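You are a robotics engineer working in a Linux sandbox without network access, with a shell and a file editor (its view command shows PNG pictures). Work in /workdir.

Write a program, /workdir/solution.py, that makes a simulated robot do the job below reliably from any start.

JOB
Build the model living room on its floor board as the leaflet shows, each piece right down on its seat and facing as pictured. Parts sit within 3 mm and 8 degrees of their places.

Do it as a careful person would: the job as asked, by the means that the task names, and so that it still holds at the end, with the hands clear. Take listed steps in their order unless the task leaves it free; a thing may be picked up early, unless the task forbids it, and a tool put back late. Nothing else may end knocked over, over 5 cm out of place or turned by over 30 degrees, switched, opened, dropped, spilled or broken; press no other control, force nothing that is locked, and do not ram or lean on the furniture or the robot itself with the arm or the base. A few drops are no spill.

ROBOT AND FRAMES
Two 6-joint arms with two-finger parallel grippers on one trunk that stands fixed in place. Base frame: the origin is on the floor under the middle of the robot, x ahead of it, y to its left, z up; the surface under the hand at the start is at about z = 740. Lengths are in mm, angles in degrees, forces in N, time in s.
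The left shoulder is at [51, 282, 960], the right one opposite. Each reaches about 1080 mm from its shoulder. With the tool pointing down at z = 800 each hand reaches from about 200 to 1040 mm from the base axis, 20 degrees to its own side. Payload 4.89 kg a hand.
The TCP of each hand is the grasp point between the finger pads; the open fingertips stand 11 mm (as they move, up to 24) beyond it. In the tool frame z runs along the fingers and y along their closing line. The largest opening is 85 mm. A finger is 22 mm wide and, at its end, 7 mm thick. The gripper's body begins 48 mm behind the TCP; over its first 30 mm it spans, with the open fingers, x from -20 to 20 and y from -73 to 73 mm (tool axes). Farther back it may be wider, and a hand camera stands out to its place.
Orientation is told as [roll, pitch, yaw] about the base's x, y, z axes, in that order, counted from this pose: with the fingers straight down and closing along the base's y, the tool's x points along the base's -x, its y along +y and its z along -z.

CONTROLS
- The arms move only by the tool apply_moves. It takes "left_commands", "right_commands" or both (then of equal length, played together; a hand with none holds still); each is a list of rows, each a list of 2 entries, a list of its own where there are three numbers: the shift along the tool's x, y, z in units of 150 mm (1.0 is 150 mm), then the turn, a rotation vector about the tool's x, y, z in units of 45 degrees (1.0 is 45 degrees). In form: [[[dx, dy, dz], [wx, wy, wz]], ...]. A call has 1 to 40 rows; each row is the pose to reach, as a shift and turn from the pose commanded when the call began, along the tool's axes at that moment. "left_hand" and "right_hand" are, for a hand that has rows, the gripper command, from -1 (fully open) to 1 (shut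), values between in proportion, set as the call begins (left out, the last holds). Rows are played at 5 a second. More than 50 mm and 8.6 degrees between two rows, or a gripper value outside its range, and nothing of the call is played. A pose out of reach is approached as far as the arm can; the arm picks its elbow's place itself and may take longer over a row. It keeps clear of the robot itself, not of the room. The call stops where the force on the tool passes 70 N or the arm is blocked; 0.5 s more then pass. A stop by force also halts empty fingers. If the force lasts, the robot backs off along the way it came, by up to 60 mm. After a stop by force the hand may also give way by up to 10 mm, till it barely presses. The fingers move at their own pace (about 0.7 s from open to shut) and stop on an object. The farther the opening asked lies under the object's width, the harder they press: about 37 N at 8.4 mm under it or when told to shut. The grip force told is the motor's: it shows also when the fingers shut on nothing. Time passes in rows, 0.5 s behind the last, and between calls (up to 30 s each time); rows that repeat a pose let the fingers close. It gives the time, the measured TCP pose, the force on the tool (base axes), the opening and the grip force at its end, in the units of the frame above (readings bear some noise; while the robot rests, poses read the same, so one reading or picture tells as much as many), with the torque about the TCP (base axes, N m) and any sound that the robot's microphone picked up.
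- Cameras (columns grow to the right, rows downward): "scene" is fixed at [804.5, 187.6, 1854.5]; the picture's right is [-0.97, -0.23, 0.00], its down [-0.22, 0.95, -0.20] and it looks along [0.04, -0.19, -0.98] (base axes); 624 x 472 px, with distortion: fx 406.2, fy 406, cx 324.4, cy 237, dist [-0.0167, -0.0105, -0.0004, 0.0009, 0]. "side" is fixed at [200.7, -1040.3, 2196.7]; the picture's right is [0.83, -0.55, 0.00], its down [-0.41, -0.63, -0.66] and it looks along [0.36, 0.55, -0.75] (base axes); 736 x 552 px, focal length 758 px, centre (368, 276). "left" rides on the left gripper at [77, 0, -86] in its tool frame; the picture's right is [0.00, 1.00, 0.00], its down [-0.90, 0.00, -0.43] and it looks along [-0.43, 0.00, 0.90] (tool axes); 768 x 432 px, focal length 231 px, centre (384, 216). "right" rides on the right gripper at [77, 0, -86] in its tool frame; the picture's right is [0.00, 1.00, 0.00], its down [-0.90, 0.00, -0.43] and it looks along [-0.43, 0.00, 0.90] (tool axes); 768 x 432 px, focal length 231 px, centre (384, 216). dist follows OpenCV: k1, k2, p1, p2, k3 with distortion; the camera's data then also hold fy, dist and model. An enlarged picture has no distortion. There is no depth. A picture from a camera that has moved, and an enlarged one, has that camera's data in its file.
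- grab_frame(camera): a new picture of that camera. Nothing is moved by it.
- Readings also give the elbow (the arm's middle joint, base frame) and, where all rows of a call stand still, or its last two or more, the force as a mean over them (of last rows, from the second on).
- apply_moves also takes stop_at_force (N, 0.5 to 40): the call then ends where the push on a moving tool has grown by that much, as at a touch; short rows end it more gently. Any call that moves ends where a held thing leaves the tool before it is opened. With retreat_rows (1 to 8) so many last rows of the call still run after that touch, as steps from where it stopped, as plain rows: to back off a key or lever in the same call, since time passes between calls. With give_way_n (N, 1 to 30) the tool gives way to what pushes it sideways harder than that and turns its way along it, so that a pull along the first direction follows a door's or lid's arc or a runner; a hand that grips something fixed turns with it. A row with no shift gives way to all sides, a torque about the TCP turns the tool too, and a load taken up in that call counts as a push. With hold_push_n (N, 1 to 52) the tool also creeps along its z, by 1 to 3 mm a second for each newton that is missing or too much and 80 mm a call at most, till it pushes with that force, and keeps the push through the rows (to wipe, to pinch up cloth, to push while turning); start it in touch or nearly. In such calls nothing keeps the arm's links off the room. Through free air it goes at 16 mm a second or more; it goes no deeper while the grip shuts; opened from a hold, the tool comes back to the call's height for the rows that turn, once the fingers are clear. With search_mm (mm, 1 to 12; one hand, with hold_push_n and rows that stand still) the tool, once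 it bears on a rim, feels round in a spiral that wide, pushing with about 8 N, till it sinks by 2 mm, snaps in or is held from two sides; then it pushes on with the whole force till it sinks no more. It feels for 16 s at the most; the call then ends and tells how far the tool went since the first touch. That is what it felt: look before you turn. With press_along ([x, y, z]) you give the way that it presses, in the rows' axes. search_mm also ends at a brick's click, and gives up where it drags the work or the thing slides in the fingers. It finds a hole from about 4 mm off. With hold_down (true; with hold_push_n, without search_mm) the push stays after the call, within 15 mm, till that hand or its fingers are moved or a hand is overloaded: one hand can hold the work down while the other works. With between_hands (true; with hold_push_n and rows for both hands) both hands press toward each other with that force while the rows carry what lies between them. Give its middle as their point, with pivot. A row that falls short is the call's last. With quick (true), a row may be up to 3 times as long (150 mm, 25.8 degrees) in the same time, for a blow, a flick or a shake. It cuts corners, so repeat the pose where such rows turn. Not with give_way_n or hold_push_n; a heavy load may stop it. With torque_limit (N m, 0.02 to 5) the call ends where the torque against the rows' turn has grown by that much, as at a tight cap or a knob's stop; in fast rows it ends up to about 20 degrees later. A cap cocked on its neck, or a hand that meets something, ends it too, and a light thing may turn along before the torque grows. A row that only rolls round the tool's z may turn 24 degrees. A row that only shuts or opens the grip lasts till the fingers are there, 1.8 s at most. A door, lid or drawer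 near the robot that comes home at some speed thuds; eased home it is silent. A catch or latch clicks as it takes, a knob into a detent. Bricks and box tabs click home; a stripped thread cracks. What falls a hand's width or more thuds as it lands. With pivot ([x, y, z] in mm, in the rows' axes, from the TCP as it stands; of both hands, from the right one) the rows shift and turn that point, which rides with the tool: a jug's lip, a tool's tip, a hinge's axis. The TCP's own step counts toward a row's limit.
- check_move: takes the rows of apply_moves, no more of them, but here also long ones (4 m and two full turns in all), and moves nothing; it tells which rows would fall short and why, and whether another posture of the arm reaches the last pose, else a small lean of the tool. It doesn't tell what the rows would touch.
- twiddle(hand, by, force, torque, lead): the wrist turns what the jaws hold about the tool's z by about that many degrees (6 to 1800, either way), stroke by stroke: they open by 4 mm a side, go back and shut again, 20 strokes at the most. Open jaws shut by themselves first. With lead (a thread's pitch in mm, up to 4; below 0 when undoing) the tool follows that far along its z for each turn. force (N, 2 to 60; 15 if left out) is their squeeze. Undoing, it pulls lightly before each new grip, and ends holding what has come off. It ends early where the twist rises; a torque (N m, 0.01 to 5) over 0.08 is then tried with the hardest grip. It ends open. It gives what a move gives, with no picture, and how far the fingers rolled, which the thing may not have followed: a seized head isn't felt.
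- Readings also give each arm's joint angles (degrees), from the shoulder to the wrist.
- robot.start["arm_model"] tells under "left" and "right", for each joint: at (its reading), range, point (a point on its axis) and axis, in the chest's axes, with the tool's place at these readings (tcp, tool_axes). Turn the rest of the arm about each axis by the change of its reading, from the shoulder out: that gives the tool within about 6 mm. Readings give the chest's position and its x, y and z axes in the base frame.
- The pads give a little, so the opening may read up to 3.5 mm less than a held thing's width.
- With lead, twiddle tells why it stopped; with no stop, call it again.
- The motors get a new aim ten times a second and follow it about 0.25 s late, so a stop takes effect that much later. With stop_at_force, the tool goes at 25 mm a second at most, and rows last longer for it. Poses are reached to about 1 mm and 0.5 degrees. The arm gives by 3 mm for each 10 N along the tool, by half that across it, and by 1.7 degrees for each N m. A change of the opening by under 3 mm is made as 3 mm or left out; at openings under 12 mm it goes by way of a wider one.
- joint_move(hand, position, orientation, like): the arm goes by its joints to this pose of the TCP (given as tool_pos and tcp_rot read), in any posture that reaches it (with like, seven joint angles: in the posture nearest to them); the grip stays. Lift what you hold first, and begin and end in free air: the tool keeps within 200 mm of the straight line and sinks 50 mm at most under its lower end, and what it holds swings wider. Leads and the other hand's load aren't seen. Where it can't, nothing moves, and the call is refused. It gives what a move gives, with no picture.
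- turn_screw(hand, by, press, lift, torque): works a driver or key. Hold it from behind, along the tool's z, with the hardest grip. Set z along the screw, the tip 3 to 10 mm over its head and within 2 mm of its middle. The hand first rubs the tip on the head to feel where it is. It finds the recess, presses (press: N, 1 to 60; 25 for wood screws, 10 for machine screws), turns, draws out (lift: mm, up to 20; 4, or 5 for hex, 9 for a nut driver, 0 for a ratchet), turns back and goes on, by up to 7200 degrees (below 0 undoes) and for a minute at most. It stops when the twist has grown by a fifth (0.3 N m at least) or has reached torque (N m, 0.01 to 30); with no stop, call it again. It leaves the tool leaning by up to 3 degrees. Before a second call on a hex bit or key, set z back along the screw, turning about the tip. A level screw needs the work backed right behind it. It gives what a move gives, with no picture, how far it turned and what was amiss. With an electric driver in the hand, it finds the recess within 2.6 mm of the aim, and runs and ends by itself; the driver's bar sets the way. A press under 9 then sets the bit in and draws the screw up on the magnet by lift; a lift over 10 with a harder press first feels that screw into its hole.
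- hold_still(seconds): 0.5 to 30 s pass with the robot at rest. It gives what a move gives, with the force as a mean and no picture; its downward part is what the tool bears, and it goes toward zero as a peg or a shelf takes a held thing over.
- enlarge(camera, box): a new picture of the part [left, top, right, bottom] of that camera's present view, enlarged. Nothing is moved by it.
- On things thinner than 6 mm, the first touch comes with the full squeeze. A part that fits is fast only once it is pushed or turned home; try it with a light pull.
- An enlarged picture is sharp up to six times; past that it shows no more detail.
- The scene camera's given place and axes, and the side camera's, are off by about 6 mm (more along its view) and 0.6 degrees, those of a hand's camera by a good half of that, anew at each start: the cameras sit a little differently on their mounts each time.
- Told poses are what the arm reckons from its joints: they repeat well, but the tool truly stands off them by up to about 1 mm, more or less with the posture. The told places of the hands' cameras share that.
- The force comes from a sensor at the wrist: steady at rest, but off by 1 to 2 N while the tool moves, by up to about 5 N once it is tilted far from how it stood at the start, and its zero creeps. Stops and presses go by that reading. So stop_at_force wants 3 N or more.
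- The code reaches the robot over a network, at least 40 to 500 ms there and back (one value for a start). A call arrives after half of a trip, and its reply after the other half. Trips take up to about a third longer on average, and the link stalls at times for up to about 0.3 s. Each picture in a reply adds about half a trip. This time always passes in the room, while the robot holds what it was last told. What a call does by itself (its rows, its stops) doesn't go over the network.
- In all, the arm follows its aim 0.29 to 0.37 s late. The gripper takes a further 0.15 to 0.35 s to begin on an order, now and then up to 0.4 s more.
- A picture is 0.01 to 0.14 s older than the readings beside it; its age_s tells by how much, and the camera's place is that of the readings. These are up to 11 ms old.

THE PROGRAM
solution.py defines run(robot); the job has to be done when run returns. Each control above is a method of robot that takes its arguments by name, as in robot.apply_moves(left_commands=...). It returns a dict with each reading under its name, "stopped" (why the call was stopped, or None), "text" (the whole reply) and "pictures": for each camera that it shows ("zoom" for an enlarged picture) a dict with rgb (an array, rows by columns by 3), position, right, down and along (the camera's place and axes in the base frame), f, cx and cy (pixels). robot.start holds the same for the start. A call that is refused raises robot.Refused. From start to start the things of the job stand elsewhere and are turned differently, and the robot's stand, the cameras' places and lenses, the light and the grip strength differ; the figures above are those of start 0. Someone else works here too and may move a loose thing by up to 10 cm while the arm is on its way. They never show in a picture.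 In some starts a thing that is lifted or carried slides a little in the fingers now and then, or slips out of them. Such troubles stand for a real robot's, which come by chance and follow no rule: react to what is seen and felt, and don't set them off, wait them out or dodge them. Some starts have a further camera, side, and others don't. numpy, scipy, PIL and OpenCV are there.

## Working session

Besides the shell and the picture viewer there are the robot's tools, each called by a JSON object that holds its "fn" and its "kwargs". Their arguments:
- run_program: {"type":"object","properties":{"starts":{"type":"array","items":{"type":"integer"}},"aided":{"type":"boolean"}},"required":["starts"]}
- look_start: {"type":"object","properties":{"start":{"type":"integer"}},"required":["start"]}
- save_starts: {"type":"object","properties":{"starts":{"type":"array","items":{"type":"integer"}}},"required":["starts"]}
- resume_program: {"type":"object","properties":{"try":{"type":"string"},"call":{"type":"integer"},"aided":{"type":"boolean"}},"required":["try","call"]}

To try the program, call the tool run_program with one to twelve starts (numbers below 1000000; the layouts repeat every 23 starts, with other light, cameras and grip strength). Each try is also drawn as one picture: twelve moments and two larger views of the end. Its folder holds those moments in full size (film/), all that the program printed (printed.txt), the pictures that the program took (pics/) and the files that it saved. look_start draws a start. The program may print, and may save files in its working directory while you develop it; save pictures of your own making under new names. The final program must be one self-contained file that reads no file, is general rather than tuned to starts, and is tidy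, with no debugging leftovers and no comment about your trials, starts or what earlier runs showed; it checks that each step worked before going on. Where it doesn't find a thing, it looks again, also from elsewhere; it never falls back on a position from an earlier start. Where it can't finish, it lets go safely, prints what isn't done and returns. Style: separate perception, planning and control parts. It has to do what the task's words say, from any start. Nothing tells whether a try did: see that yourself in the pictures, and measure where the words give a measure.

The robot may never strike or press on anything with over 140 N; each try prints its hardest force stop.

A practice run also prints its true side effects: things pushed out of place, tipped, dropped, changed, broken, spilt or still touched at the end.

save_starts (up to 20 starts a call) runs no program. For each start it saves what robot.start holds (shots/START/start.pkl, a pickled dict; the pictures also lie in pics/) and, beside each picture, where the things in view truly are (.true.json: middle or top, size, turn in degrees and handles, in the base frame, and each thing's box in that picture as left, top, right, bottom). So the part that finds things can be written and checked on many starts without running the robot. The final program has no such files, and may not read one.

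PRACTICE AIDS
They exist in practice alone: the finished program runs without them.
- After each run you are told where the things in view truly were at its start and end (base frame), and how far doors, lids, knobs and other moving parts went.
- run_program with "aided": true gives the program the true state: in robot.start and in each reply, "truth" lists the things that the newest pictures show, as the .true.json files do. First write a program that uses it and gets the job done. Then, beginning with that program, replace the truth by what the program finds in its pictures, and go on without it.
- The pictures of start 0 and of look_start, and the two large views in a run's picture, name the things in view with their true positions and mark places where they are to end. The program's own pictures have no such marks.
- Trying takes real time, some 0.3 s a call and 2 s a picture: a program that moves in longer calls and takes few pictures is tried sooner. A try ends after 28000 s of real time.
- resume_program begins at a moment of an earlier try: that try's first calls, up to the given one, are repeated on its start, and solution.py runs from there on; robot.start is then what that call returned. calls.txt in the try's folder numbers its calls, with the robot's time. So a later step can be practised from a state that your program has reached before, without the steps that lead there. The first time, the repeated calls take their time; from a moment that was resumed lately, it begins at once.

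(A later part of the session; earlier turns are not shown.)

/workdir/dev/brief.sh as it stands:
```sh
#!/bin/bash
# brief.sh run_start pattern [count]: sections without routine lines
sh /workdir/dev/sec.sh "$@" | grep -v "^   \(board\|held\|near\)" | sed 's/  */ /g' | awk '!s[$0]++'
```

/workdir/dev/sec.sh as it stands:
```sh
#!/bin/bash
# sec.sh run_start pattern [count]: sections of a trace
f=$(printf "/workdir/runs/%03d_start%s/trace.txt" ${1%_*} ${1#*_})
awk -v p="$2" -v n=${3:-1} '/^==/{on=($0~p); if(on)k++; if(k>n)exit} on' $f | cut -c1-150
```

```bash
cd /workdir && for d in runs/00[89]_* runs/01[0-57]_*; do [ -f $d/trace.txt ] || continue; echo "$(basename $d) drops=$(grep -c DROP $d/trace.txt) :: $(grep -v '^  \|^==\|^cal\|^end' $d/trace.txt | cut -c1-60 | head -5 | tr '\n' '|')"; done | cut -c1-260
```

```text
010_start2 drops=0 :: fireplace wall: it isn't where it was|window wall: it has been moved|
011_start24 drops=0 :: fireplace wall: the fingers didn't shut on it|fireplace wall: there is no way to grip it|fireplace wall: there is no way to grip it|fireplace wall: there is no way to grip it|fireplace wall: there is no way to grip it|
011_start26 drops=0 :: seat cushion: the sofa arm is in the way and can't be grippe|seat cushion: the sofa arm is in the way and can't be grippe|sofa arm: the seat cushion is in the way and can't be grippe|sofa arm: the seat cushion is in the way and can't be 
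011_start29 drops=0 :: sofa arm: it can't be put down as it is held|sofa arm: it has been moved|The model is built.|
011_start32 drops=0 :: seat cushion: it has been moved|The model is built.|
011_start40 drops=0 :: pouffe: the window wall is in the way and can't be gripped|pouffe: the window wall is in the way and can't be gripped|pouffe: the window wall is in the way and can't be gripped|pouffe: the window wall is in the way and can't be gripped|p
011_start44 drops=0 :: fireplace wall: the fingers didn't shut on it|lamp shade: the fingers didn't shut on it|fireplace wall: there is no way to grip it|lamp shade: it isn't where it was|fireplace wall: there is no way to grip it|
012_start27 drops=0 :: tree: it can't be put down as it is held|tree: it isn't where it was|fireplace wall: the fingers didn't shut on it|fireplace wall: the fingers didn't shut on it|The model is built.|
012_start31 drops=0 :: The model is built.|
012_start35 drops=0 :: seat cushion: it has been moved|sideboard: stopped in row 7 (right hand): the held thing lef|sideboard: it isn't where it was|sideboard: it isn't where it was|sideboard: it isn't where it was|
012_start47 drops=0 :: sofa back: stopped in row 5 (left hand): the held thing left|window wall: there is no way to grip it|window wall: there is no way to grip it|window wall: there is no way to grip it|window wall: there is no way to grip it|
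012_start49 drops=0 :: armchair: stopped in row 17 (right hand): the held thing lef|The model is built.|
012_start67 drops=0 :: The model is built.|
013_start47 drops=0 :: WALL [1084.7  272.1  750.0] 92.20385232632745 [-0.0 -1.0  0.|tilt 30|touch [-0.2  0.2 10.3] [-1.1 -1.1  1.9]|slide None [ 2.7 -3.6  9.7] [1046.8  292.0  781.1] 60.9|slide None [ 2.4 -3.8  8.9] [986.8 331.3 781.1] 60.9|
014_start47 drops=0 :: WALL [1084.8  272.3  750.0] 92.21950295876654 [-0.0 -1.0  0.|tilt 40|touch [-0.2  0.3 -0.5] [-1.9 -1.9  2.4]|slide None [ 0.7 -3.6 10.2] [1062.3  292.1  780.8] 60.9|slide None [ 2.1 -4.5  9.5] [1002.3  331.3  780.9] 60.9|
015_start47 drops=0 :: The model is built.|
017_start38 drops=0 :: 
017_start39 drops=0 :: 
017_start41 drops=0 :: The model is built.|
017_start42 drops=0 :: The model is built.|
017_start43 drops=0 :: sofa base: it has been moved|The model is built.|
017_start45 drops=0 :: 
017_start46 drops=0 :: The model is built.|
017_start55 drops=0 :: 
017_start58 drops=0 :: The model is built.|
017_start63 drops=0 :: coffee table: it isn't where it was|The model is built.|
```

```bash
cd /workdir && sh dev/brief.sh 19_38 "sofa back" 2 | cut -c1-140 | head -50
```

```text
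== sofa back #0 call 369 t 690 real 1085
 way True [0.0 0.0 1.0] turned 180 [[0.41, None], [None, 0.33], [0.16, 0.34], [None, None]]
 plan [1012.3 254.5] VIA [865.3 255.6] l w14 o38/25 tilt0 tip[ 9.0 0.0 10.4] skew12 lean0 sl11/102 c0.6
 DROP at [866.1 255.8 758.9]
sofa back: DROP
 search p213 sofa back x6 q0.89 [875.1 256.4 747.3] [0.0 1.0 0.0] q0.74 [833.2 250.1 747.3] [0.0 1.0 0.0]
 way True [ 0.0 1.0 -0.0] turned 180 [[None, 0.4], [-0.04, None], [None, None], [0.02, 0.47]]
 tumbled p214 sofa back q0.61 sh1.00 [854.7 257.1 746.6] [ 0.0 1.0 -0.0] lead [854.2 257.2 747.3]
 way True [-0.0 1.0 0.0] turned 0 [[None, 0.49], [-0.04, None], [None, None], [-0.04, 0.49]]
 search p228 sofa back x6 q0.95 [902.8 217.3 747.3] [0.0 1.0 0.0] q0.70 [861.0 216.0 747.3] [ 0.0 -1.0 0.0]
 way True [0.0 1.0 0.0] turned 0 [[None, 0.77], [-0.02, None], [None, None], [0.08, 0.77]]
 tumbled p229 sofa back q0.97 sh1.00 [884.3 215.9 746.7] [0.0 1.0 0.0] lead [881.9 216.6 747.3]
 way True [0.0 1.0 0.0] turned 0 [[None, 0.63], [-0.05, None], [None, None], [0.04, 0.63]]
== sofa back #0 call 425 t 801 real 1243
 way True [0.0 1.0 0.0] turned 0 [[None, 0.66], [-0.05, None], [None, None], [0.04, 0.68]]
 plan [863.2 215.6] VIA [875.7 273.7] l w42 o60/53 tilt90 tip[42.0 -0.0 20.9] skew0 lean90 sl104/271 c5.3
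 from [0.0 1.0 0.0] to [1.0 0.0 0.0]
 lower -0.1 off [-0.2 -0.1 -0.1 -0.1 -0.1 0.3] F [-2.3 0.7 1.1]
 way False [1.0 0.0 0.0] turned 0 [[None, None], [-0.07, None], [None, None], [0.0, None]]
 plan [876.2 273.8] VIA [865.3 255.6] l w14 o32/25 tilt40 tip[-9.0 0.0 19.4] skew0 lean0 sl142/241 c2.1
 from [1.0 0.0 0.0] to [0.0 0.0 1.0]
 lower -0.8 off [ 0.6 0.7 -0.8 0.3 0.0 0.2] F [-1.0 0.3 -0.3]
 way True [ 0.0 0.0 -1.0] turned 180 [[None, 0.72], [0.05, None], [None, None], [0.05, 0.68]]
 plan [866.3 257.5] VIA [854.9 237.6] l w14 o32/25 tilt135 tip[36.0 0.0 28.4] skew0 lean90 sl291/140 c2.1
 from [ 0.0 0.0 -1.0] to [1.0 0.0 0.0]
 lower -0.4 off [-0.3 -0.7 -0.4 0.1 0.1 -0.2] F [-1.1 -0.7 -1.1]
 way False [ 1.0 0.0 -0.0] turned 180 [[None, None], [-0.07, None], [None, None], [0.01, None]]
 plan [875.1 273.2] VIA [865.3 255.6] l w14 o32/25 tilt40 tip[-9.0 0.0 19.4] skew0 lean0 sl144/241 c2.1
 from [ 1.0 0.0 -0.0] to [0.0 0.0 1.0]
 lower -0.1 off [ 0.4 -0.2 -0.1 0.1 -0.3 0.3] F [-0.2 0.4 0.4]
 way True [ 0.0 0.0 -1.0] turned 180 [[None, 0.65], [0.06, None], [None, None], [0.09, 0.67]]
 plan [866.7 256.2] VIA [854.9 237.6] l w14 o32/25 tilt135 tip[36.0 0.0 28.4] skew0 lean90 sl290/140 c2.1
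 lower -0.3 off [-0.2 -0.3 -0.3 -0.2 0.1 -0.1] F [-0.9 0.0 -1.2]
```

```bash
cd /workdir && sh dev/sec.sh 19_38 "sofa back" 2 | grep -n "near\|way" | sed -n 8,24p | cut -c1-110; cat dev/rv.py | head -70
```

```text
16:   way True [0.0 1.0 0.0] turned 0 [[None, 0.77], [-0.02, None], [None, None], [0.08, 0.77]]
18:   near p233 sofa back q0.97 sh1.00 [-0.3  0.4 -0.0]
19:   way True [0.0 1.0 0.0] turned 0 [[None, 0.63], [-0.05, None], [None, None], [0.04, 0.63]]
21:   near p235 sofa back q0.97 sh1.00 [ 0.1 -0.0 -0.0]
22:   way True [0.0 1.0 0.0] turned 0 [[None, 0.66], [-0.05, None], [None, None], [0.04, 0.68]]
25:   near p237 sofa back q1.00 sh1.00 [ 0.1 -0.1 -0.0]
31:   near p242 sofa back q0.87 sh1.00 [0.5 0.1 0.0]
32:   way False [1.0 0.0 0.0] turned 0 [[None, None], [-0.07, None], [None, None], [0.0, None]]
35:   near p244 sofa back q0.93 sh1.00 [-0.0 -0.5  0.5]
41:   near p249 sofa back q0.77 sh1.00 [1.0 1.8 0.3]
42:   way True [ 0.0  0.0 -1.0] turned 180 [[None, 0.72], [0.05, None], [None, None], [0.05, 0.68]]
43:   near p249 sofa back q0.97 sh1.00 [ 0.0  0.0 -0.0]
46:   near p251 sofa back q0.99 sh1.00 [-0.2 -0.5  0.1]
52:   near p256 sofa back q0.65 sh1.00 [-0.9 -0.3 -0.4]
53:   way False [ 1.0  0.0 -0.0] turned 180 [[None, None], [-0.07, None], [None, None], [0.01, None]]
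54:   near p256 sofa back q0.86 sh1.00 [ 0.0 -0.0 -0.1]
57:   near p258 sofa back q0.93 sh1.00 [-0.1 -0.5  0.6]
from dv import *
import glob,json
def rdir(r): return '/workdir/runs/%03d_start%s'%(int(r.split('_')[0]),r.split('_')[1])
def rlog(r): return pickle.load(open(rdir(r)+'/log.pkl','rb'))
@functools.cache
def rfiles(r):
    base=next((e[1] for e in rlog(r)[:3] if e[0]=='base'),0); num=lambda g:int(g.split('/')[-1].split('_')[0])
    return sorted((g for g in glob.glob(f'{rdir(r)}/pics/*.png') if num(g)>base),key=num)
def rpic(r,n):
    f=rfiles(r)[n-1]; j=json.load(open(f[:-4]+'.json'))
    j['rgb']=np.array(Image.open(f).convert('RGB')); j['file']=f; return j
def rview(r,n,log=None):
    log=log or rlog(r); es=[e for e in log if e[0]=='fit' and e[4]==n]; p=rpic(r,n)
    return View(p,es[-1][5] if es else told_pose(p)),es
ALL=dict(PARTS,**{'floor board':BOARD,'leaflet':LEAFLET})
def rroom(e):
    room=Room(); L=list(e[6]['things'])
    for t in [room.board,room.leaflet]+room.pieces:
        for i,(n,F) in enumerate(L):
            if n==t.part.name: t.pose=L.pop(i)[1]; break
    if room.board.pose is not None: room.centre=room.board.pose[:3,3].copy()
    return room
if __name__=='__main__':
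    ims=[]; crop='-c' in sys.argv; raw='-r' in sys.argv; logs={}
    for a in sys.argv[1:]:
        if a[0]=='-': continue
        if ':' in a: r,a=a.split(':')
        if r not in logs: logs[r]=rlog(r)
        v,es=rview(r,int(a),logs[r]); es=[e for e in es if e[1]!='board'] or es
        ims.append(overlay(v,[] if raw else [(ALL[e[2]],e[3]) for e in es[-1:]],crop=crop and not raw and bool(es),sp=2.5))
    n=len(ims); cols=1 if n==1 else 2 if n<5 else 3; w={1:1000,2:640,3:480}[cols]
    sheet(ims,cols,w,w*9//16)
def overview(r,n=1,L=None):
    L=L or rlog(r); whole=rpic(r,n); tiles=[]
    for k in range(n+1,n+14):
        p=rpic(r,k)
        if 'zoom' not in p['file'] or np.linalg.norm(np.subtract(p['position'],whole['position']))>1: break
        tiles.append(p)
    es=[e for e in L if e[0]=='fit' and e[1] in('search','near') and e[2]!='floor board' and np.linalg.norm(e[5][:3,3]-whole['position'])<80 and e[4]>=n]
    v=View(mosaic(whole,tiles,2.5),told_pose(whole)); room=rroom(es[0]); v.balance((Room() if n==1 else room).bare_table(v)); v.camera=es[0][5]
    return v,room
def handview(r,e):
    """the view of a logged fit, with screens and balance"""
    room=rroom(e); p=rpic(r,e[4]); tool,gap=min(e[6]['arms'].values(),key=lambda a:distance(a[0],e[5])); sc=[(hand_solids(round(gap)),tool)]
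    v=View(p,e[5],sc)
    if 'zoom' not in p['file']: v.balance(room.bare_table(v)); return v,room
    w=View(rpic(r,e[4]-1),e[5],sc); w.balance(room.bare_table(w))
    grid=(lattice(0.45,0.05)[:,:2]+0.5)*v.size; iw=(grid-v.centre)*w.focal/v.focal+w.centre
    v.rgb*=np.median((sample(w.rgb,iw)+1)/(sample(v.rgb,grid)+1),axis=0); return v,room
def piece_of(room,e,F): return min((t for t in room.things() if t.part.name==e[2]),key=lambda t:distance(t.pose,F))
```

```bash
cd /workdir/dev && python3 rv.py -c 19_38:235 242 249 256 && echo ok
```

```text
ok
```

View /workdir/tmp/a.png

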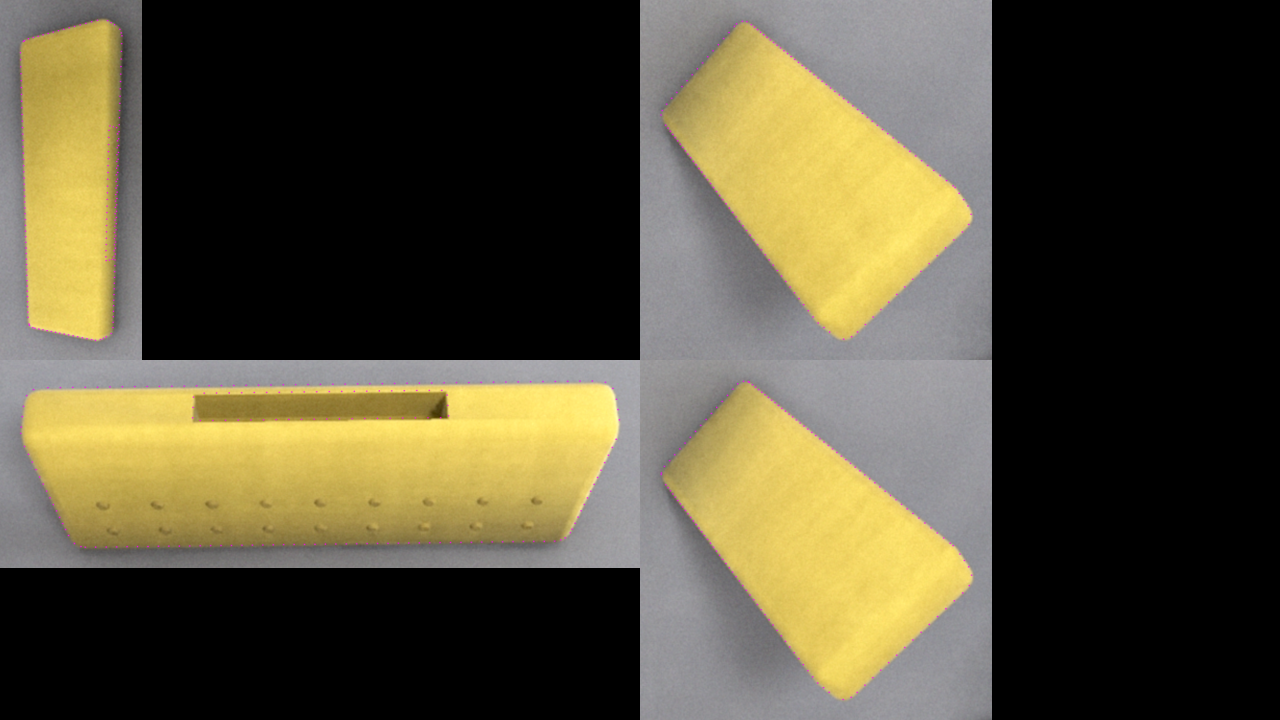

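```bash
cd /workdir && sh dev/sec.sh 19_51 "lamp shade" 3 | grep -v "^   \(board\|held\)" | cut -c1-150 | head -40; echo; grep -n "^==\|DROP at" runs/019_start45/trace.txt | cut -c1-60 | sed -n '18,60p'
```

```text
== lamp shade #0 call 695 t 1501 real 2275
   near p364 lamp shade q0.99 sh1.00 [ 0.1  0.1 -0.0]
   plan [ 902.8 -409.6]  r w35 o53/46 tilt25 tip[2.3 1.9 8.5] skew0 lean0 sl172/17 c1.2
   near p366 lamp shade q0.95 sh1.00 [-0.1 -0.8  0.0]
   DROP at [931.9  76.6 866.8]
lamp shade: DROP
   search p377 lamp shade x3 q0.63 [968.4  29.0 778.4] [ 1.0  0.1 -0.1] q0.60 [ 841.1 -123.4  778.4] [ 1.0  0.1 -0.1]
   way True [ 1.0 -0.1  0.1] turned 180 [[None, 0.43], [None, None]]
   tumbled p378 lamp shade q0.66 sh0.99 [963.3  40.2 776.8] [ 1.0 -0.1  0.1] lead [965.5  40.6 777.4]
   near p382 lamp shade q0.52 sh0.98 [-0.8 -3.2  9.8]
   way True [ 1.0  0.1 -0.1] turned 180 [[None, None], [None, 0.17]]
   near p382 lamp shade q0.89 sh1.00 [-3.0  2.1 -9.8]
== lamp shade #0 call 728 t 1564 real 2368
   near p384 lamp shade q0.88 sh1.00 [0.0 0.2 0.1]
   way True [ 1.0  0.1 -0.1] turned 0 [[None, None], [None, 0.13]]
   no plan [966.4  29.1 778.4] [ 1.0  0.1 -0.1]
   haul [963.4  40.7 777.4] 155.0 None
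   near p386 lamp shade q0.90 sh1.00 [-0.0 -0.1 -0.1]
   way True [ 1.0  0.1 -0.1] turned 0 [[None, None], [None, 0.14]]
   no plan [966.4  29.0 778.4] [ 1.0  0.1 -0.1]
   near p388 window wall q0.70 sh0.98 [0.4 0.7 0.1]
   plan [992.5  -7.3] VIA [864.6 284.8] r w20 o38/31 tilt55 tip[84.0  0.0 93.3] skew5 lean0 sl3/19 c7.5
     from [0.0 0.0 1.0] to [0.0 0.0 1.0]
   near p390 window wall q0.76 sh1.00 [ 0.7 -0.5 -0.1]
   lower 0.8 off [-0.9  0.7  0.8  0.2  0.1  0.4] F [ 0.7 -3.9 -1.0]
   near p395 lamp shade q0.94 sh0.99 [-2.7 -0.7 -0.7]
   way True [ 1.0  0.1 -0.1] turned 0 [[None, None], [None, 0.18]]
   no plan [963.7  28.4 778.4] [ 1.0  0.1 -0.1]
   near p397 window wall q0.79 sh1.00 [-0.2  1.3  0.2]
   plan [864.5 286.1] VIA [864.6 284.8] l w20 o38/31 tilt5 tip[-12.0   0.0  87.3] skew0 lean0 sl98/98 c0.7
     from [0.0 0.0 1.0] to [0.0 0.0 1.0]
   near p398 window wall q0.93 sh1.00 [-0.3  0.2  0.0]
   lower 0.7 off [ 0.9 -0.0  0.7  0.0 -0.2 -0.1] F [ 0.0 -0.9  0.1]
   near p402 lamp shade q0.93 sh1.00 [-0.1  0.1  0.0]
   way True [ 1.0  0.1 -0.1] turned 0 [[None, None], [None, 0.11]]
   no plan [963.6  28.5 778.4] [ 1.0  0.1 -0.1]
lamp shade: there is no room to grip it
== lamp shade #0 call 805 t 1748 real 2637
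   near p425 lamp shade q0.86 sh0.95 [ 0.0  0.7 -0.0]
   way True [ 1.0  0.1 -0.1] turned 0 [[None, None], [None, 0.12]]

234:== lamp stand #0 call 416 t 772 real 1125
239:   DROP at [942.2  40.5 854.2]
244:== lamp stand #0 call 450 t 832 real 1200
255:== sideboard #0 call 468 t 854 real 1231
276:== tree #0 call 504 t 908 real 1301
289:== armchair #0 call 522 t 931 real 1330
294:   DROP at [ 822.3 -202.8  858.8]
301:== armchair #0 call 555 t 997 real 1421
324:== fireplace wall #0 call 589 t 1054 real 1503
329:   DROP at [ 940.7 -472.8  778.7]
341:== fireplace wall #0 call 633 t 1164 real 1709
355:== fireplace wall #0 call 664 t 1261 real 1906
367:== window wall #0 call 681 t 1287 real 1952
372:   DROP at [864.1 284.8 758.7]
380:== window wall #0 call 716 t 1382 real 2277
400:== window wall #0 call 766 t 1537 real 2740
409:== lamp shade #0 call 793 t 1614 real 3008
420:== fireplace wall #1 call 812 t 1644 real 3053
431:== fireplace wall #1 call 829 t 1668 real 3094
442:== fireplace wall #1 call 846 t 1698 real 3139
453:== window wall #1 call 863 t 1732 real 3189
461:== window wall #1 call 890 t 1818 real 3560
469:== window wall #1 call 917 t 1902 real 3817
480:== fireplace wall #0 call 948 t 1940 real 3870
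491:== fireplace wall #0 call 965 t 1972 real 3916
502:== fireplace wall #0 call 982 t 2005 real 3964
513:== fireplace wall #1 call 999 t 2039 real 4013
524:== fireplace wall #1 call 1016 t 2077 real 4069
535:== fireplace wall #1 call 1033 t 2110 real 4116
```

```bash
cd /workdir && sed -n '324,480p' runs/019_start45/trace.txt | grep -v "^   \(board\|held\|way\)" | cut -c1-165 | sed 's/  */ /g' | awk '!s[$0]++' | head -105
```

```text
== fireplace wall #0 call 589 t 1054 real 1503
 near p308 fireplace wall q0.93 sh1.00 [-0.3 0.7 -0.1]
 plan [1057.8 -408.6] VIA [ 744.4 -495.4] r w20 o44/31 tilt0 tip[ 0.0 0.0 93.3] skew20 lean0 sl6/225 c1.4
 near p310 fireplace wall q0.90 sh1.00 [ 0.0 0.5 -0.0]
 DROP at [ 940.7 -472.8 778.7]
fireplace wall: DROP
 near p321 lamp shade q0.15 sh1.00 [ 4.0 8.6 -0.0]
 search p321 fireplace wall x6 q0.45 [ 841.0 -495.4 750.0] [0.0 1.0 0.1] q0.45 [ 841.0 -495.4 750.0] [0.0 1.0 0.1]
 tumbled p322 fireplace wall q0.86 sh0.99 [ 895.0 -483.5 759.2] [ 0.2 1.0 -0.0] lead [ 930.5 -471.7 798.5]
 near p326 fireplace wall q0.86 sh1.00 [-0.0 0.0 0.2]
 near p326 fireplace wall q0.96 sh1.00 [-0.0 0.0 0.0]
 search p321 lamp shade x3 q1.00 [ 866.7 -407.0 740.2] [0.0 0.0 1.0] q0.77 [817.2 44.1 777.6] [ 1.0 0.1 -0.1]
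 tumbled p327 lamp shade q0.93 sh0.75 [ 866.9 -406.4 751.5] [ 0.0 -0.0 1.0] lead [ 866.7 -407.0 752.2]
 near p331 lamp shade q0.97 sh0.99 [-0.1 0.1 0.0]
== fireplace wall #0 call 633 t 1164 real 1709
 near p333 fireplace wall q0.96 sh1.00 [-0.1 0.4 -0.3]
 no plan [ 951.6 -473.8 760.1] [-0.2 1.0 0.0]
 haul [ 895.0 -483.3 759.2] -80.0 (['right'], ([ 704.4, -555.4, 759.2]), (-80.0), 27)
 near p335 fireplace wall q0.40 sh1.00 [21.4 4.2 1.2]
fireplace wall: it isn't where it was
 near p345 lamp shade q0.43 sh1.00 [-7.5 9.8 0.0]
 search p345 fireplace wall x6 q0.54 [ 660.4 -514.5 806.1] [-1.0 0.0 0.0] q0.52 [ 771.9 -487.9 806.1] [1.0 0.0 0.0]
 tumbled p346 fireplace wall q0.87 sh1.00 [ 728.1 -553.1 750.7] [0.0 1.0 0.1] lead [ 706.9 -555.8 759.5]
 near p350 fireplace wall q0.93 sh1.00 [0.3 0.5 0.0]
== fireplace wall #0 call 664 t 1261 real 1906
 near p352 fireplace wall q0.91 sh1.00 [ 0.0 -0.3 -0.0]
 near p352 fireplace wall q0.93 sh1.00 [-0.1 -0.0 -0.0]
 no plan [ 672.6 -563.9 759.1] [ 0.0 1.0 -0.1]
 haul [ 728.4 -552.8 751.0] 101.0 None
 near p354 fireplace wall q0.88 sh1.00 [-0.4 0.0 0.1]
 near p354 fireplace wall q0.97 sh1.00 [-0.0 -0.0 -0.0]
 no plan [ 784.2 -541.5 750.0] [0.0 1.0 0.1]
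fireplace wall: there is no room to grip it
 near p364 lamp shade q0.49 sh1.00 [-7.2 9.5 0.0]
== window wall #0 call 681 t 1287 real 1952
 near p366 window wall q0.76 sh1.00 [ 0.2 -0.4 0.1]
 plan [1029.5 270.6] VIA [864.4 284.6] l w20 o45/31 tilt0 tip[-12.0 0.0 87.3] skew16 lean0 sl7/102 c1.0
 near p368 window wall q0.88 sh1.00 [-0.3 -0.1 0.0]
 DROP at [864.1 284.8 758.7]
window wall: DROP
 near p379 lamp shade q0.44 sh1.00 [-8.2 10.9 0.0]
 search p379 window wall x6 q0.95 [772.5 285.5 750.2] [0.0 1.0 0.0]
 tumbled p380 window wall q0.92 sh1.00 [830.2 283.9 749.6] [0.0 1.0 0.0] lead [829.8 284.4 750.2]
 near p384 window wall q0.98 sh1.00 [-0.1 -0.1 0.0]
== window wall #0 call 716 t 1382 real 2277
 near p386 window wall q0.98 sh1.00 [-0.2 0.2 0.0]
 no plan [887.2 282.9 750.2] [-0.0 1.0 -0.0]
 haul [829.9 284.0 750.2] -91.0 (['left'], ([644.4, 264.6, 750.2]), (-110.0), 25)
 near p388 window wall q0.93 sh1.00 [-2.9 0.2 0.0]
 no plan [698.5 246.2 750.2] [-0.0 1.0 -0.0]
 haul [644.6 265.6 750.2] -110.0 (['left', 'right'], ([644.4, 264.6, 797.5]), (-110.0), 28)
 both stopped in row 2 (left hand): (([674.6, 384.5, 767.8]), ([ 0.2, 1.6, -3.1])) (([592.4, 155.8, 768.4]), ([-0.1, -1.1, -0.4]))
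 both None (([703.0, 372.9, 810.2]), ([ 1.7, 12.3, -1.1])) (([621.2, 145.1, 809.3]), ([ -8.1, -10.4, 1.5]))
 both None (([703.9, 379.0, 809.4]), ([-2.7, 0.3, -0.7])) (([617.8, 139.1, 809.0]), ([-2.7, 0.8, -0.2]))
 near p392 window wall q0.75 sh1.00 [ 1.2 -0.5 0.1]
 plan [645.6 264.2] r w20 o38/31 tilt65 tip[84.0 0.0 96.3] skew0 lean3 sl271/2 c10.3
 near p394 window wall q0.73 sh1.00 [-7.1 2.9 3.7]
window wall: it has been moved
 near p404 lamp shade q0.39 sh1.00 [-7.6 10.0 0.0]
 search p404 window wall x6 q0.86 [645.0 265.0 740.2] [0.0 0.0 1.0] q0.75 [645.0 265.0 854.8] [-0.0 0.0 -1.0]
 tumbled p405 window wall q0.76 sh1.00 [645.3 264.5 797.3] [0.0 0.0 1.0] lead [645.0 265.0 797.5]
 near p409 window wall q0.74 sh1.00 [ 0.4 -0.5 -0.0]
== window wall #0 call 766 t 1537 real 2740
 near p411 window wall q0.74 sh1.00 [-0.0 0.0 0.0]
 plan [645.6 264.0] r w20 o38/31 tilt65 tip[84.0 0.0 96.3] skew0 lean3 sl271/2 c10.3
 near p413 window wall q0.72 sh1.00 [ 7.3 -2.0 -4.6]
 near p423 lamp shade q0.42 sh1.00 [-7.5 9.7 0.0]
 search p423 window wall x6 q0.86 [645.0 265.0 740.2] [0.0 0.0 1.0] q0.75 [645.0 265.0 854.8] [-0.0 0.0 -1.0]
 tumbled p424 window wall q0.75 sh1.00 [645.2 264.3 797.4] [0.0 0.0 1.0] lead [645.0 265.0 797.5]
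 near p428 window wall q0.74 sh1.00 [ 0.3 -0.3 -0.1]
== lamp shade #0 call 793 t 1614 real 3008
 near p430 lamp shade q0.98 sh1.00 [-10.7 15.0 -0.0]
 plan [ 856.1 -391.3] r w35 o53/46 tilt30 tip[ 1.0 -5.9 8.5] skew0 lean0 sl239/29 c1.4
 near p432 lamp shade q0.97 sh1.00 [ 0.1 -0.1 -0.0]
 lower -5.4 off [ 1.0 -0.1 -5.4 -0.3 -0.2 0.0] F [-1.1 0.5 4.7]
 SEATED True p437 s0.90 len202 [-0.1 -0.2 0.6 -0.0 0.1 -0.0]
== fireplace wall #1 call 812 t 1644 real 3053
 near p439 fireplace wall q0.91 sh1.00 [ 0.6 -0.3 -0.0]
 near p439 fireplace wall q0.94 sh1.00 [-0.0 -0.0 -0.0]
 no plan [ 672.7 -564.0 759.4] [ 0.0 1.0 -0.1]
 haul [ 728.5 -553.0 751.3] 101.0 None
 near p441 fireplace wall q0.85 sh1.00 [-0.6 -0.0 0.1]
 near p441 fireplace wall q0.96 sh1.00 [-0.0 -0.0 -0.0]
 no plan [ 784.1 -541.7 750.0] [-0.0 1.0 0.1]
== fireplace wall #1 call 829 t 1668 real 3094
 near p453 fireplace wall q0.91 sh1.00 [0.6 0.2 0.0]
 near p453 fireplace wall q0.93 sh1.00 [-0.0 -0.0 -0.0]
 no plan [ 672.7 -563.8 759.2] [ 0.0 1.0 -0.1]
 near p455 fireplace wall q0.79 sh1.00 [-0.7 0.1 0.1]
 near p455 fireplace wall q0.91 sh1.00 [ 0.0 -0.0 -0.0]
 no plan [ 784.0 -541.4 750.0] [-0.0 1.0 0.1]
== fireplace wall #1 call 846 t 1698 real 3139
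 near p467 fireplace wall q0.92 sh1.00 [ 0.8 -0.4 -0.0]
 near p467 fireplace wall q0.94 sh1.00 [-0.0 -0.0 -0.0]
 no plan [ 672.7 -564.0 759.2] [ 0.0 1.0 -0.1]
 haul [ 728.4 -553.0 751.1] 101.0 None
 near p469 fireplace wall q0.84 sh1.00 [-0.6 -0.0 0.1]
 near p469 fireplace wall q0.97 sh1.00 [-0.0 -0.0 -0.0]
 no plan [ 784.1 -541.7 750.0] [0.0 1.0 0.1]
== window wall #1 call 863 t 1732 real 3189
 near p481 window wall q0.75 sh1.00 [ 0.6 -0.9 0.1]
 plan [645.6 264.1] r w20 o38/31 tilt65 tip[84.0 0.0 96.3] skew0 lean3 sl271/2 c10.3
 near p483 window wall q0.72 sh1.00 [ 7.6 -2.8 -4.8]
 search p493 window wall x6 q0.85 [645.0 265.0 740.2] [0.0 0.0 1.0] q0.75 [645.0 265.0 854.8] [-0.0 0.0 -1.0]
 tumbled p494 window wall q0.75 sh1.00 [645.4 264.4 797.2] [0.0 0.0 1.0] lead [645.0 265.0 797.5]
```

```bash
cd /workdir/dev && python3 rv.py 19_45:333 335 352 394 && echo ok; sed -n '535,640p' ../runs/019_start45/trace.txt | grep -v "^   \(board\|held\|way\)" | cut -c1-165 | sed 's/  */ /g' | awk '!s[$0]++' | tail -42
```

```text
ok
== fireplace wall #1 call 1033 t 2110 real 4116
 near p608 fireplace wall q0.91 sh1.00 [ 0.4 -0.1 -0.0]
 no plan [ 784.7 -541.8 750.0] [-0.0 1.0 0.1]
 haul [ 728.5 -553.0 751.2] -79.0 (['right'], ([ 564.4, -355.4, 751.2]), (-70.0), 34)
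 near p610 fireplace wall q0.87 sh1.00 [-1.1 2.4 -0.3]
 near p610 fireplace wall q0.84 sh1.00 [-0.1 -0.0 0.0]
 no plan [ 511.3 -374.7 759.2] [ 0.0 1.0 -0.1]
 haul [ 564.7 -355.3 751.0] 110.0 (['left', 'right'], ([ 607.6, -334.2, 797.5]), (110.0), 28)
 both stopped in row 2 (left hand): (([ 548.6, -275.1, 772.4]), ([-2.3, 0.7, -1.4])) (([ 603.9, -427.9, 771.7]), ([-2.2, -0.3, 1.6]))
 both None (([ 560.1, -266.2, 808.1]), ([-2.3, 13.0, 0.9])) (([ 615.4, -418.2, 808.3]), ([ 4.2, -9.9, -1.9]))
 both None (([ 556.9, -259.1, 808.1]), ([ 1.6, 1.3, -0.2])) (([ 617.4, -423.7, 807.5]), ([ 0.0, 0.9, -2.5]))
 near p614 fireplace wall q0.52 sh1.00 [-0.2 -0.8 0.1]
 near p614 fireplace wall q0.81 sh1.00 [ 0.4 0.3 -0.1]
 plan [ 604.7 -335.9] VIA [ 567.1 -378.7] r w20 o38/31 tilt125 tip[44.0 0.0 66.3] skew0 lean90 sl243/495 c2.0
 from [-0.0 0.0 -1.0] to [1.0 0.0 0.0]
 near p616 fireplace wall q0.74 sh1.00 [-0.3 0.1 0.2]
 lower -1.3 off [ 1.0 0.1 -1.3 -0.0 -0.4 0.1] F [-0.2 0.5 -0.1]
 near p621 fireplace wall q0.79 sh1.00 [ 3.2 -0.4 -0.0]
 plan [ 570.3 -379.1] VIA [ 624.4 -378.7] r w20 o38/31 tilt40 tip[-8.0 0.0 99.3] skew0 lean0 sl73/513 c2.2
 from [1.0 0.0 0.0] to [0.0 0.0 1.0]
 near p623 fireplace wall q0.76 sh1.00 [-0.0 0.4 -0.1]
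 lower -0.8 off [ 0.6 -0.6 -0.8 -0.1 -0.1 -0.2] F [ 0.9 0.4 -0.2]
 near p628 fireplace wall q0.79 sh1.00 [ 2.4 -0.9 -0.3]
 plan [ 626.8 -379.6] r w20 o38/31 tilt45 tip[48.0 0.0 27.3] skew0 lean3 sl573/6 c7.0
 near p630 fireplace wall q0.81 sh1.00 [-0.5 0.7 0.8]
 near p632 floor board q0.70 sh0.39 [-0.2 -0.6 -0.1]
 near p632 floor board q0.57 sh0.39 [-0.1 0.2 -0.1]
 near p634 floor board q0.40 sh0.40 [-0.3 1.3 -0.1]
 near p634 floor board q0.38 sh0.39 [ 2.4 5.2 -0.8]
 lower 2.6 off [-0.2 -2.2 2.6 0.9 -0.1 -0.1] F [-2.3 1.1 0.1]
 text: right hand out of reach, approached as far as the arm can: row 2 (row 2: joint 3 at its end (1 is at the shoulder); short by 0.0 mm and 0.0 degrees)
 FEEL 2.2 off [-2.0 -4.4 2.2 0.8 -0.5 0.7] F [0.4 1.8 6.1]
 SEATED False p637 s0.12 len380 [ 0.6 -0.1 0.0 -0.0 -0.6 -0.4]
 near p647 fireplace wall q0.14 sh1.00 [-10.1 5.9 -4.2]
 search p647 fireplace wall x6 q0.33 [1102.7 149.0 740.2] [0.0 0.0 1.0]
 tumbled p648 fireplace wall q0.76 sh0.94 [1019.5 -200.8 767.6] [0.0 0.9 0.4] lead [ 990.1 -184.2 817.1]
 near p651 tree q0.14 sh1.00 [-0.4 -1.9 -0.0]
 near p652 fireplace wall q0.89 sh1.00 [ 0.1 0.2 -0.0]
Not in place: tree, fireplace wall.
end calls 1131 pics 652 t 2374.7 real 4488 cpu 2010
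```

View /workdir/tmp/a.png

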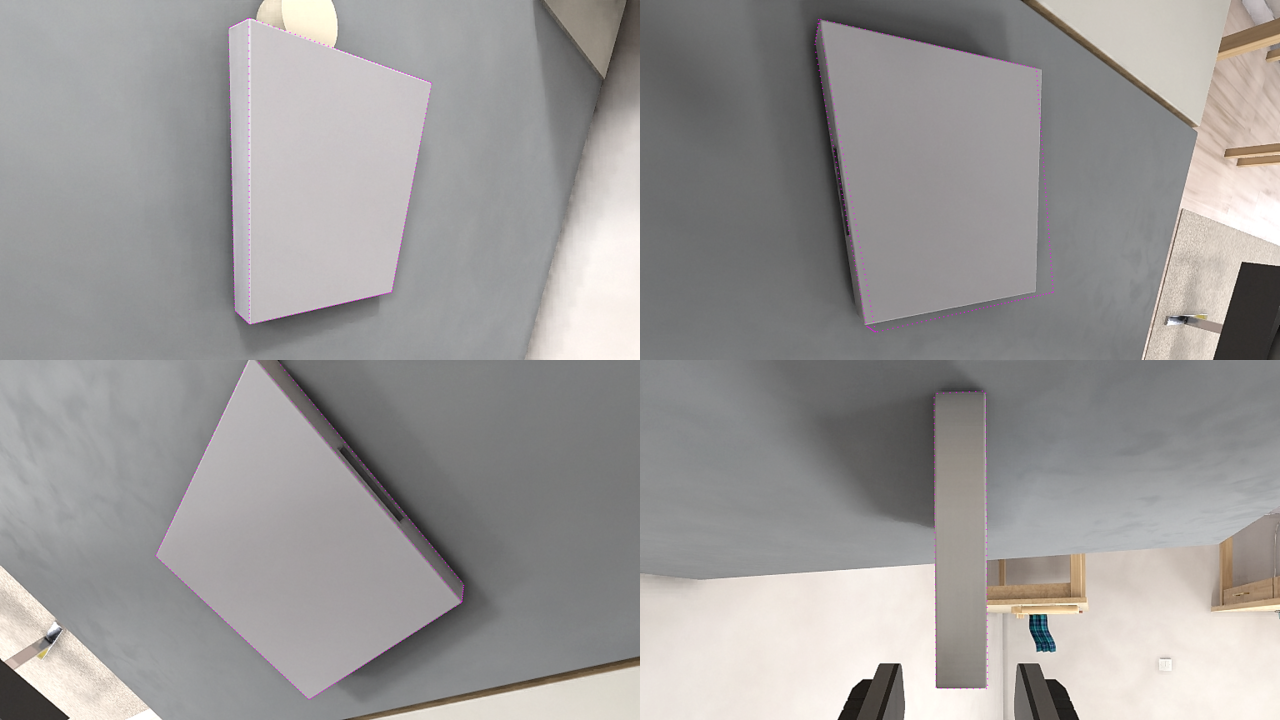

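```bash
cd /workdir && sed -n '355,366p' runs/019_start45/trace.txt | grep way | cut -c1-260; grep -h FEEL runs/01[0-8]_*/trace.txt | sed 's/  */ /g' | cut -c1-70 | head -30; cat dev/a4.py dev/mk.py; sed -n 1,200p src/p3_robot.py
```

```text
   way False [ 0.0  1.0 -0.1] turned 180 [[None, None], [-0.02, 0.29], [None, 0.29], [-0.03, None]]
   way True [-0.0  1.0  0.1] turned 180 [[None, None], [0.0, 0.03], [None, 0.03], [0.02, None]]
 FEEL 0.5 off [-0.0 -1.2 0.5 0.2 0.0 0.4] F [-0.6 0.3 2.0]
 FEEL 0.0 off [-2.1 1.1 0.0 0.6 -1.2 0.1] F [0.2 0.1 1.5]
 FEEL -0.1 off [-2.1 0.4 -0.1 0.5 -1.2 -0.7] F [ 0.9 0.0 -0.2]
 FEEL -0.3 off [-2.6 1.4 -0.3 0.6 -1.0 0.7] F [ 1.4 -0.2 1.6]
 FEEL -1.2 off [-1.5 1.8 -1.2 1.5 1.2 -0.1] F [-0.6 1.0 0.4]
 FEEL -1.0 off [-1.9 1.5 -1.0 1.3 -0.6 0.5] F [-0.7 0.4 1.2]
 FEEL -1.8 off [-1.8 1.3 -1.8 0.4 -0.5 0.7] F [1.1 0.1 2.8]
 FEEL -0.9 off [-2.2 2.7 -0.9 1.1 0.2 0.1] F [0.5 0.1 4.1]
 FEEL 0.5 off [-1.6 2.5 0.5 1.1 0.4 -0.4] F [-1.2 1.6 2.0]
 FEEL -3.4 off [-1.6 -1.8 -3.4 -0.5 0.8 -0.3] F [-2.6 -2.9 6.0]
 FEEL -0.3 off [-2.7 2.4 -0.3 0.8 -0.3 0.1] F [-0.1 1.8 0.3]
 FEEL -0.8 off [-2.5 2.5 -0.8 1.3 -1.0 -0.3] F [-0.7 0.3 1.8]
 FEEL -1.2 off [-2.1 2.3 -1.2 1.2 -1.0 0.2] F [-0.4 1.4 1.2]
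from t2 import *
np.set_printoptions(precision=1,suppress=True)
for s in (2,21):
  for part,leave in ((FIREPLACE_WALL,[*WALLS,LAMP_SHADE]),(WINDOW_WALL,[WINDOW_WALL,LAMP_SHADE])):
    r=built(s,leave); p=next(p for p in r.pieces if p.part is part); T=Terrain(r,p); seat=next(x for x in STEPS[-1] if x.part is part)
    for lean in (0,1,1.5,2,3):
        m=cheapest_move(p,None,[(leant(r.seat_pose(seat),lean),0)],T)
        print(s,part.name,lean,m and desc(m._replace(take=m.target@m.grasp),p))
from rv import *
import collections
np.set_printoptions(precision=2,suppress=True,linewidth=200)
S=collections.defaultdict(list); n=0
for r in sys.argv[1:]:
    L=rlog(r); last=None
    for e in L:
        if e[0]!='fit': continue
        first=last!=('near',e[2]) or r=='14_47'; last=(e[1],e[2])
        if e[1]!='near' or not first or e[5][2,3]>1500: continue
        part=ALL[e[2]]
        if len(part.twins)<2 or 'zoom' not in rfiles(r)[e[4]-1]: continue
        v,room=handview(r,e); F=e[3]; o=[(t.part.solids,shift(z=-1.5)@t.pose) for t in room.things() if not(t.part is part and distance(t.pose,F)<150)]+[([TABLE],room.board.pose)]
        s=settle(part,F,v,o,2,.7)
        if s.quality<.55: continue
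        F,clear=right_way_round(part,s.pose,[v],o); n+=1
        G,c2=right_way_round(part,s.pose@part.twins[-1] if part.turns!=1 else s.pose@min(part.twins,key=lambda t:angle_between(t,turn(Z,180))),[v],o)
        ms=[[m and round(float(m),2) for m in (front_match(part,F@t,v,o),socket_match(part,F@t,v,o))] for t in part.twins] if part.marks else ''
        if not upright(F) or not clear or angle_between(F,G)>10 or (F[0,1]<-.1 and part.turns==1): print(r,e[4],e[2],F[2,:3],round(heading(F[:3,0])),round(s.quality,2),clear,round(angle_between(F,G)),c2,str(ms).replace('None','-'))
print(n)

# ======================================================================================
# The robot's model
# ======================================================================================

HANDS = {"left": 1.0, "right": -1.0}
TOOL_DOWN = pose(axes=np.diag([-1.0, 1.0, -1.0]))
CAMERA_MOUNT = shift(76.85, 0, -85.8) @ turn(Y, -25.5) @ turn(Z, 90)
FULL_GAP = 85.0
UPPER_ARM, FOREARM, WRIST_OFFSET, WRIST_LINK, TOOL_LENGTH = 425.0, 392.0, 134.0, 100.0, 242.0
JOINT_RANGE = np.array([(-60, 60), (-60, 108), (0, 155), (-60, 267), (14, 166), (-172, 172)])

Posture = namedtuple("Posture", "joints slack links")


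def shoulder(hand):
    return np.array([60.0, 420.0 * HANDS[hand], 960.0])


def from_shoulders(points):
    return np.array([np.linalg.norm((points - shoulder(hand))[:, :2], axis=1) for hand in HANDS])


def nearer_hand(point):
    return "left" if point[1] > 0 else "right"


def solve_arm(hand, tools):
    """Inverse kinematics, elbow up, for one tool pose or an array of them.

    slack is how much farther the arm could stretch; links are points from elbow to wrist.
    """
    side = HANDS[hand]
    tool_x, tool_z = tools[..., :3, 0], tools[..., :3, 2]
    wrist = tools[..., :3, 3] - TOOL_LENGTH * tool_z - shoulder(hand)
    radius = np.maximum(np.hypot(wrist[..., 0], wrist[..., 1]), WRIST_OFFSET)
    pan = np.arctan2(wrist[..., 1], wrist[..., 0]) + np.arcsin(side * WRIST_OFFSET / radius)
    ahead = np.stack([np.cos(pan), np.sin(pan), 0 * pan], axis=-1)
    across = np.cross(Z, ahead)
    link = unit(np.cross(tool_z, across))
    end = wrist - WRIST_LINK * link
    out, up = np.vecdot(end, ahead), end[..., 2]
    span = np.hypot(out, up)
    elbow = np.arccos(np.clip(
        (span ** 2 - UPPER_ARM ** 2 - FOREARM ** 2) / (2 * UPPER_ARM * FOREARM), -1, 1))
    lift = np.arctan2(out, up) - np.arctan2(FOREARM * np.sin(elbow),
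                                            UPPER_ARM + FOREARM * np.cos(elbow))
    joints = [-side * pan, lift, elbow,
              lift + elbow + np.arctan2(link[..., 2], np.vecdot(link, ahead)),
              np.pi / 2 + side * np.arcsin(np.clip(np.vecdot(tool_z, across), -1, 1)),
              -side * np.arctan2(np.vecdot(np.cross(tool_x, link), tool_z),
                                 -np.vecdot(link, tool_x))]
    bend = UPPER_ARM * (np.sin(lift)[..., None] * ahead + np.cos(lift)[..., None] * Z)
    links = np.stack([bend, end + side * WRIST_OFFSET * across, end, wrist], axis=-2)
    return Posture(np.degrees(np.stack(joints, axis=-1)), UPPER_ARM + FOREARM - span,
                   links + shoulder(hand))


def tool_at(hand, joints):
    """Forward kinematics."""
    side = HANDS[hand]
    pan, lift, elbow, pitch, bend, roll = joints
    return (pose(shoulder(hand)) @ turn(Z, -side * pan) @ turn(Y, lift) @ shift(z=UPPER_ARM)
            @ turn(Y, elbow) @ shift(0, -side * WRIST_OFFSET, FOREARM) @ turn(Y, -pitch)
            @ shift(WRIST_LINK) @ turn(X, side * (bend - 90)) @ TOOL_DOWN
            @ turn(Z, -side * roll) @ shift(z=TOOL_LENGTH))


def in_reach(posture, slack=0.8):
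    inside = (posture.joints >= JOINT_RANGE[:, 0]) & (posture.joints <= JOINT_RANGE[:, 1])
    return inside.all(axis=-1) & (posture.slack >= slack)


def fingertip(gap):
    """How far the fingertips stand beyond the TCP: they swing on a parallelogram."""
    return np.sqrt(57.15 ** 2 - (gap / 2 - 5) ** 2) - 32.5


def hand_boxes(gap, wider=None):
    """The hand as boxes (low, high) in the tool frame, swept from one opening to a wider one."""
    wider = gap if wider is None else wider
    inner, outer, tip, back = gap / 2, wider / 2, fingertip(gap), fingertip(wider)
    finger = np.array([[(-11, inner, back - 40), (11, outer + 7, tip)],
                       [(-8, inner + 7, back - 40), (8, outer + 14, tip - 7)],
                       [(-18, inner + 2, back - 60), (18, outer + 32, tip - 39)],
                       [(-20, inner / 2, -95), (20, 70, tip - 58)]])
    other = finger[:, ::-1] * [-1, -1, 1]
    other[..., 2] = finger[..., 2]
    body = [[(-20, -38, -95), (20, 38, -63)], [(-40, -40, -292), (40, 40, -93)],
            [(-58, -18, -126), (-20, 18, -82)], [(35, -6, -128), (70, 6, -100)],
            [(62, -16, -120), (101, 16, -80)]]
    return np.concatenate([finger, other, body])


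@functools.cache
def hand_solids(gap):
    """The fingers and the palm in the tool frame, as the hand's own camera sees them."""
    tip, solids = fingertip(gap), [block(42, 76, (-95, -63))]
    for side in (-1, 1):
        face = side * gap / 2
        knuckle, heel = (face + side * 8.2, tip - 45), (face + side * 26, tip - 51)
        solids += [block(22, (face, face + side * 7), (tip - 38, tip)),
                   block(15, (face + side * 6, face + side * 14), (tip - 42, tip - 6))]
        for ends, width in (((knuckle, (side * 13.2, -77)), 19.5), ((knuckle, heel), 11),
                            ((heel, (side * 61, tip - 94)), 15)):
            pins = [rod((-width, y, z), (width, y, z), 6.5).corners for y, z in ends]
            solids.append(Solid(np.vstack(pins)))
    return solids



OPEN_PADS = Part("finger pads", [block(22, (side * a, side * b), (-26.5, 11))
                                 for side in (-1, 1) for a, b in ((42.7, 44.25), (44.25, 49.35))])
```

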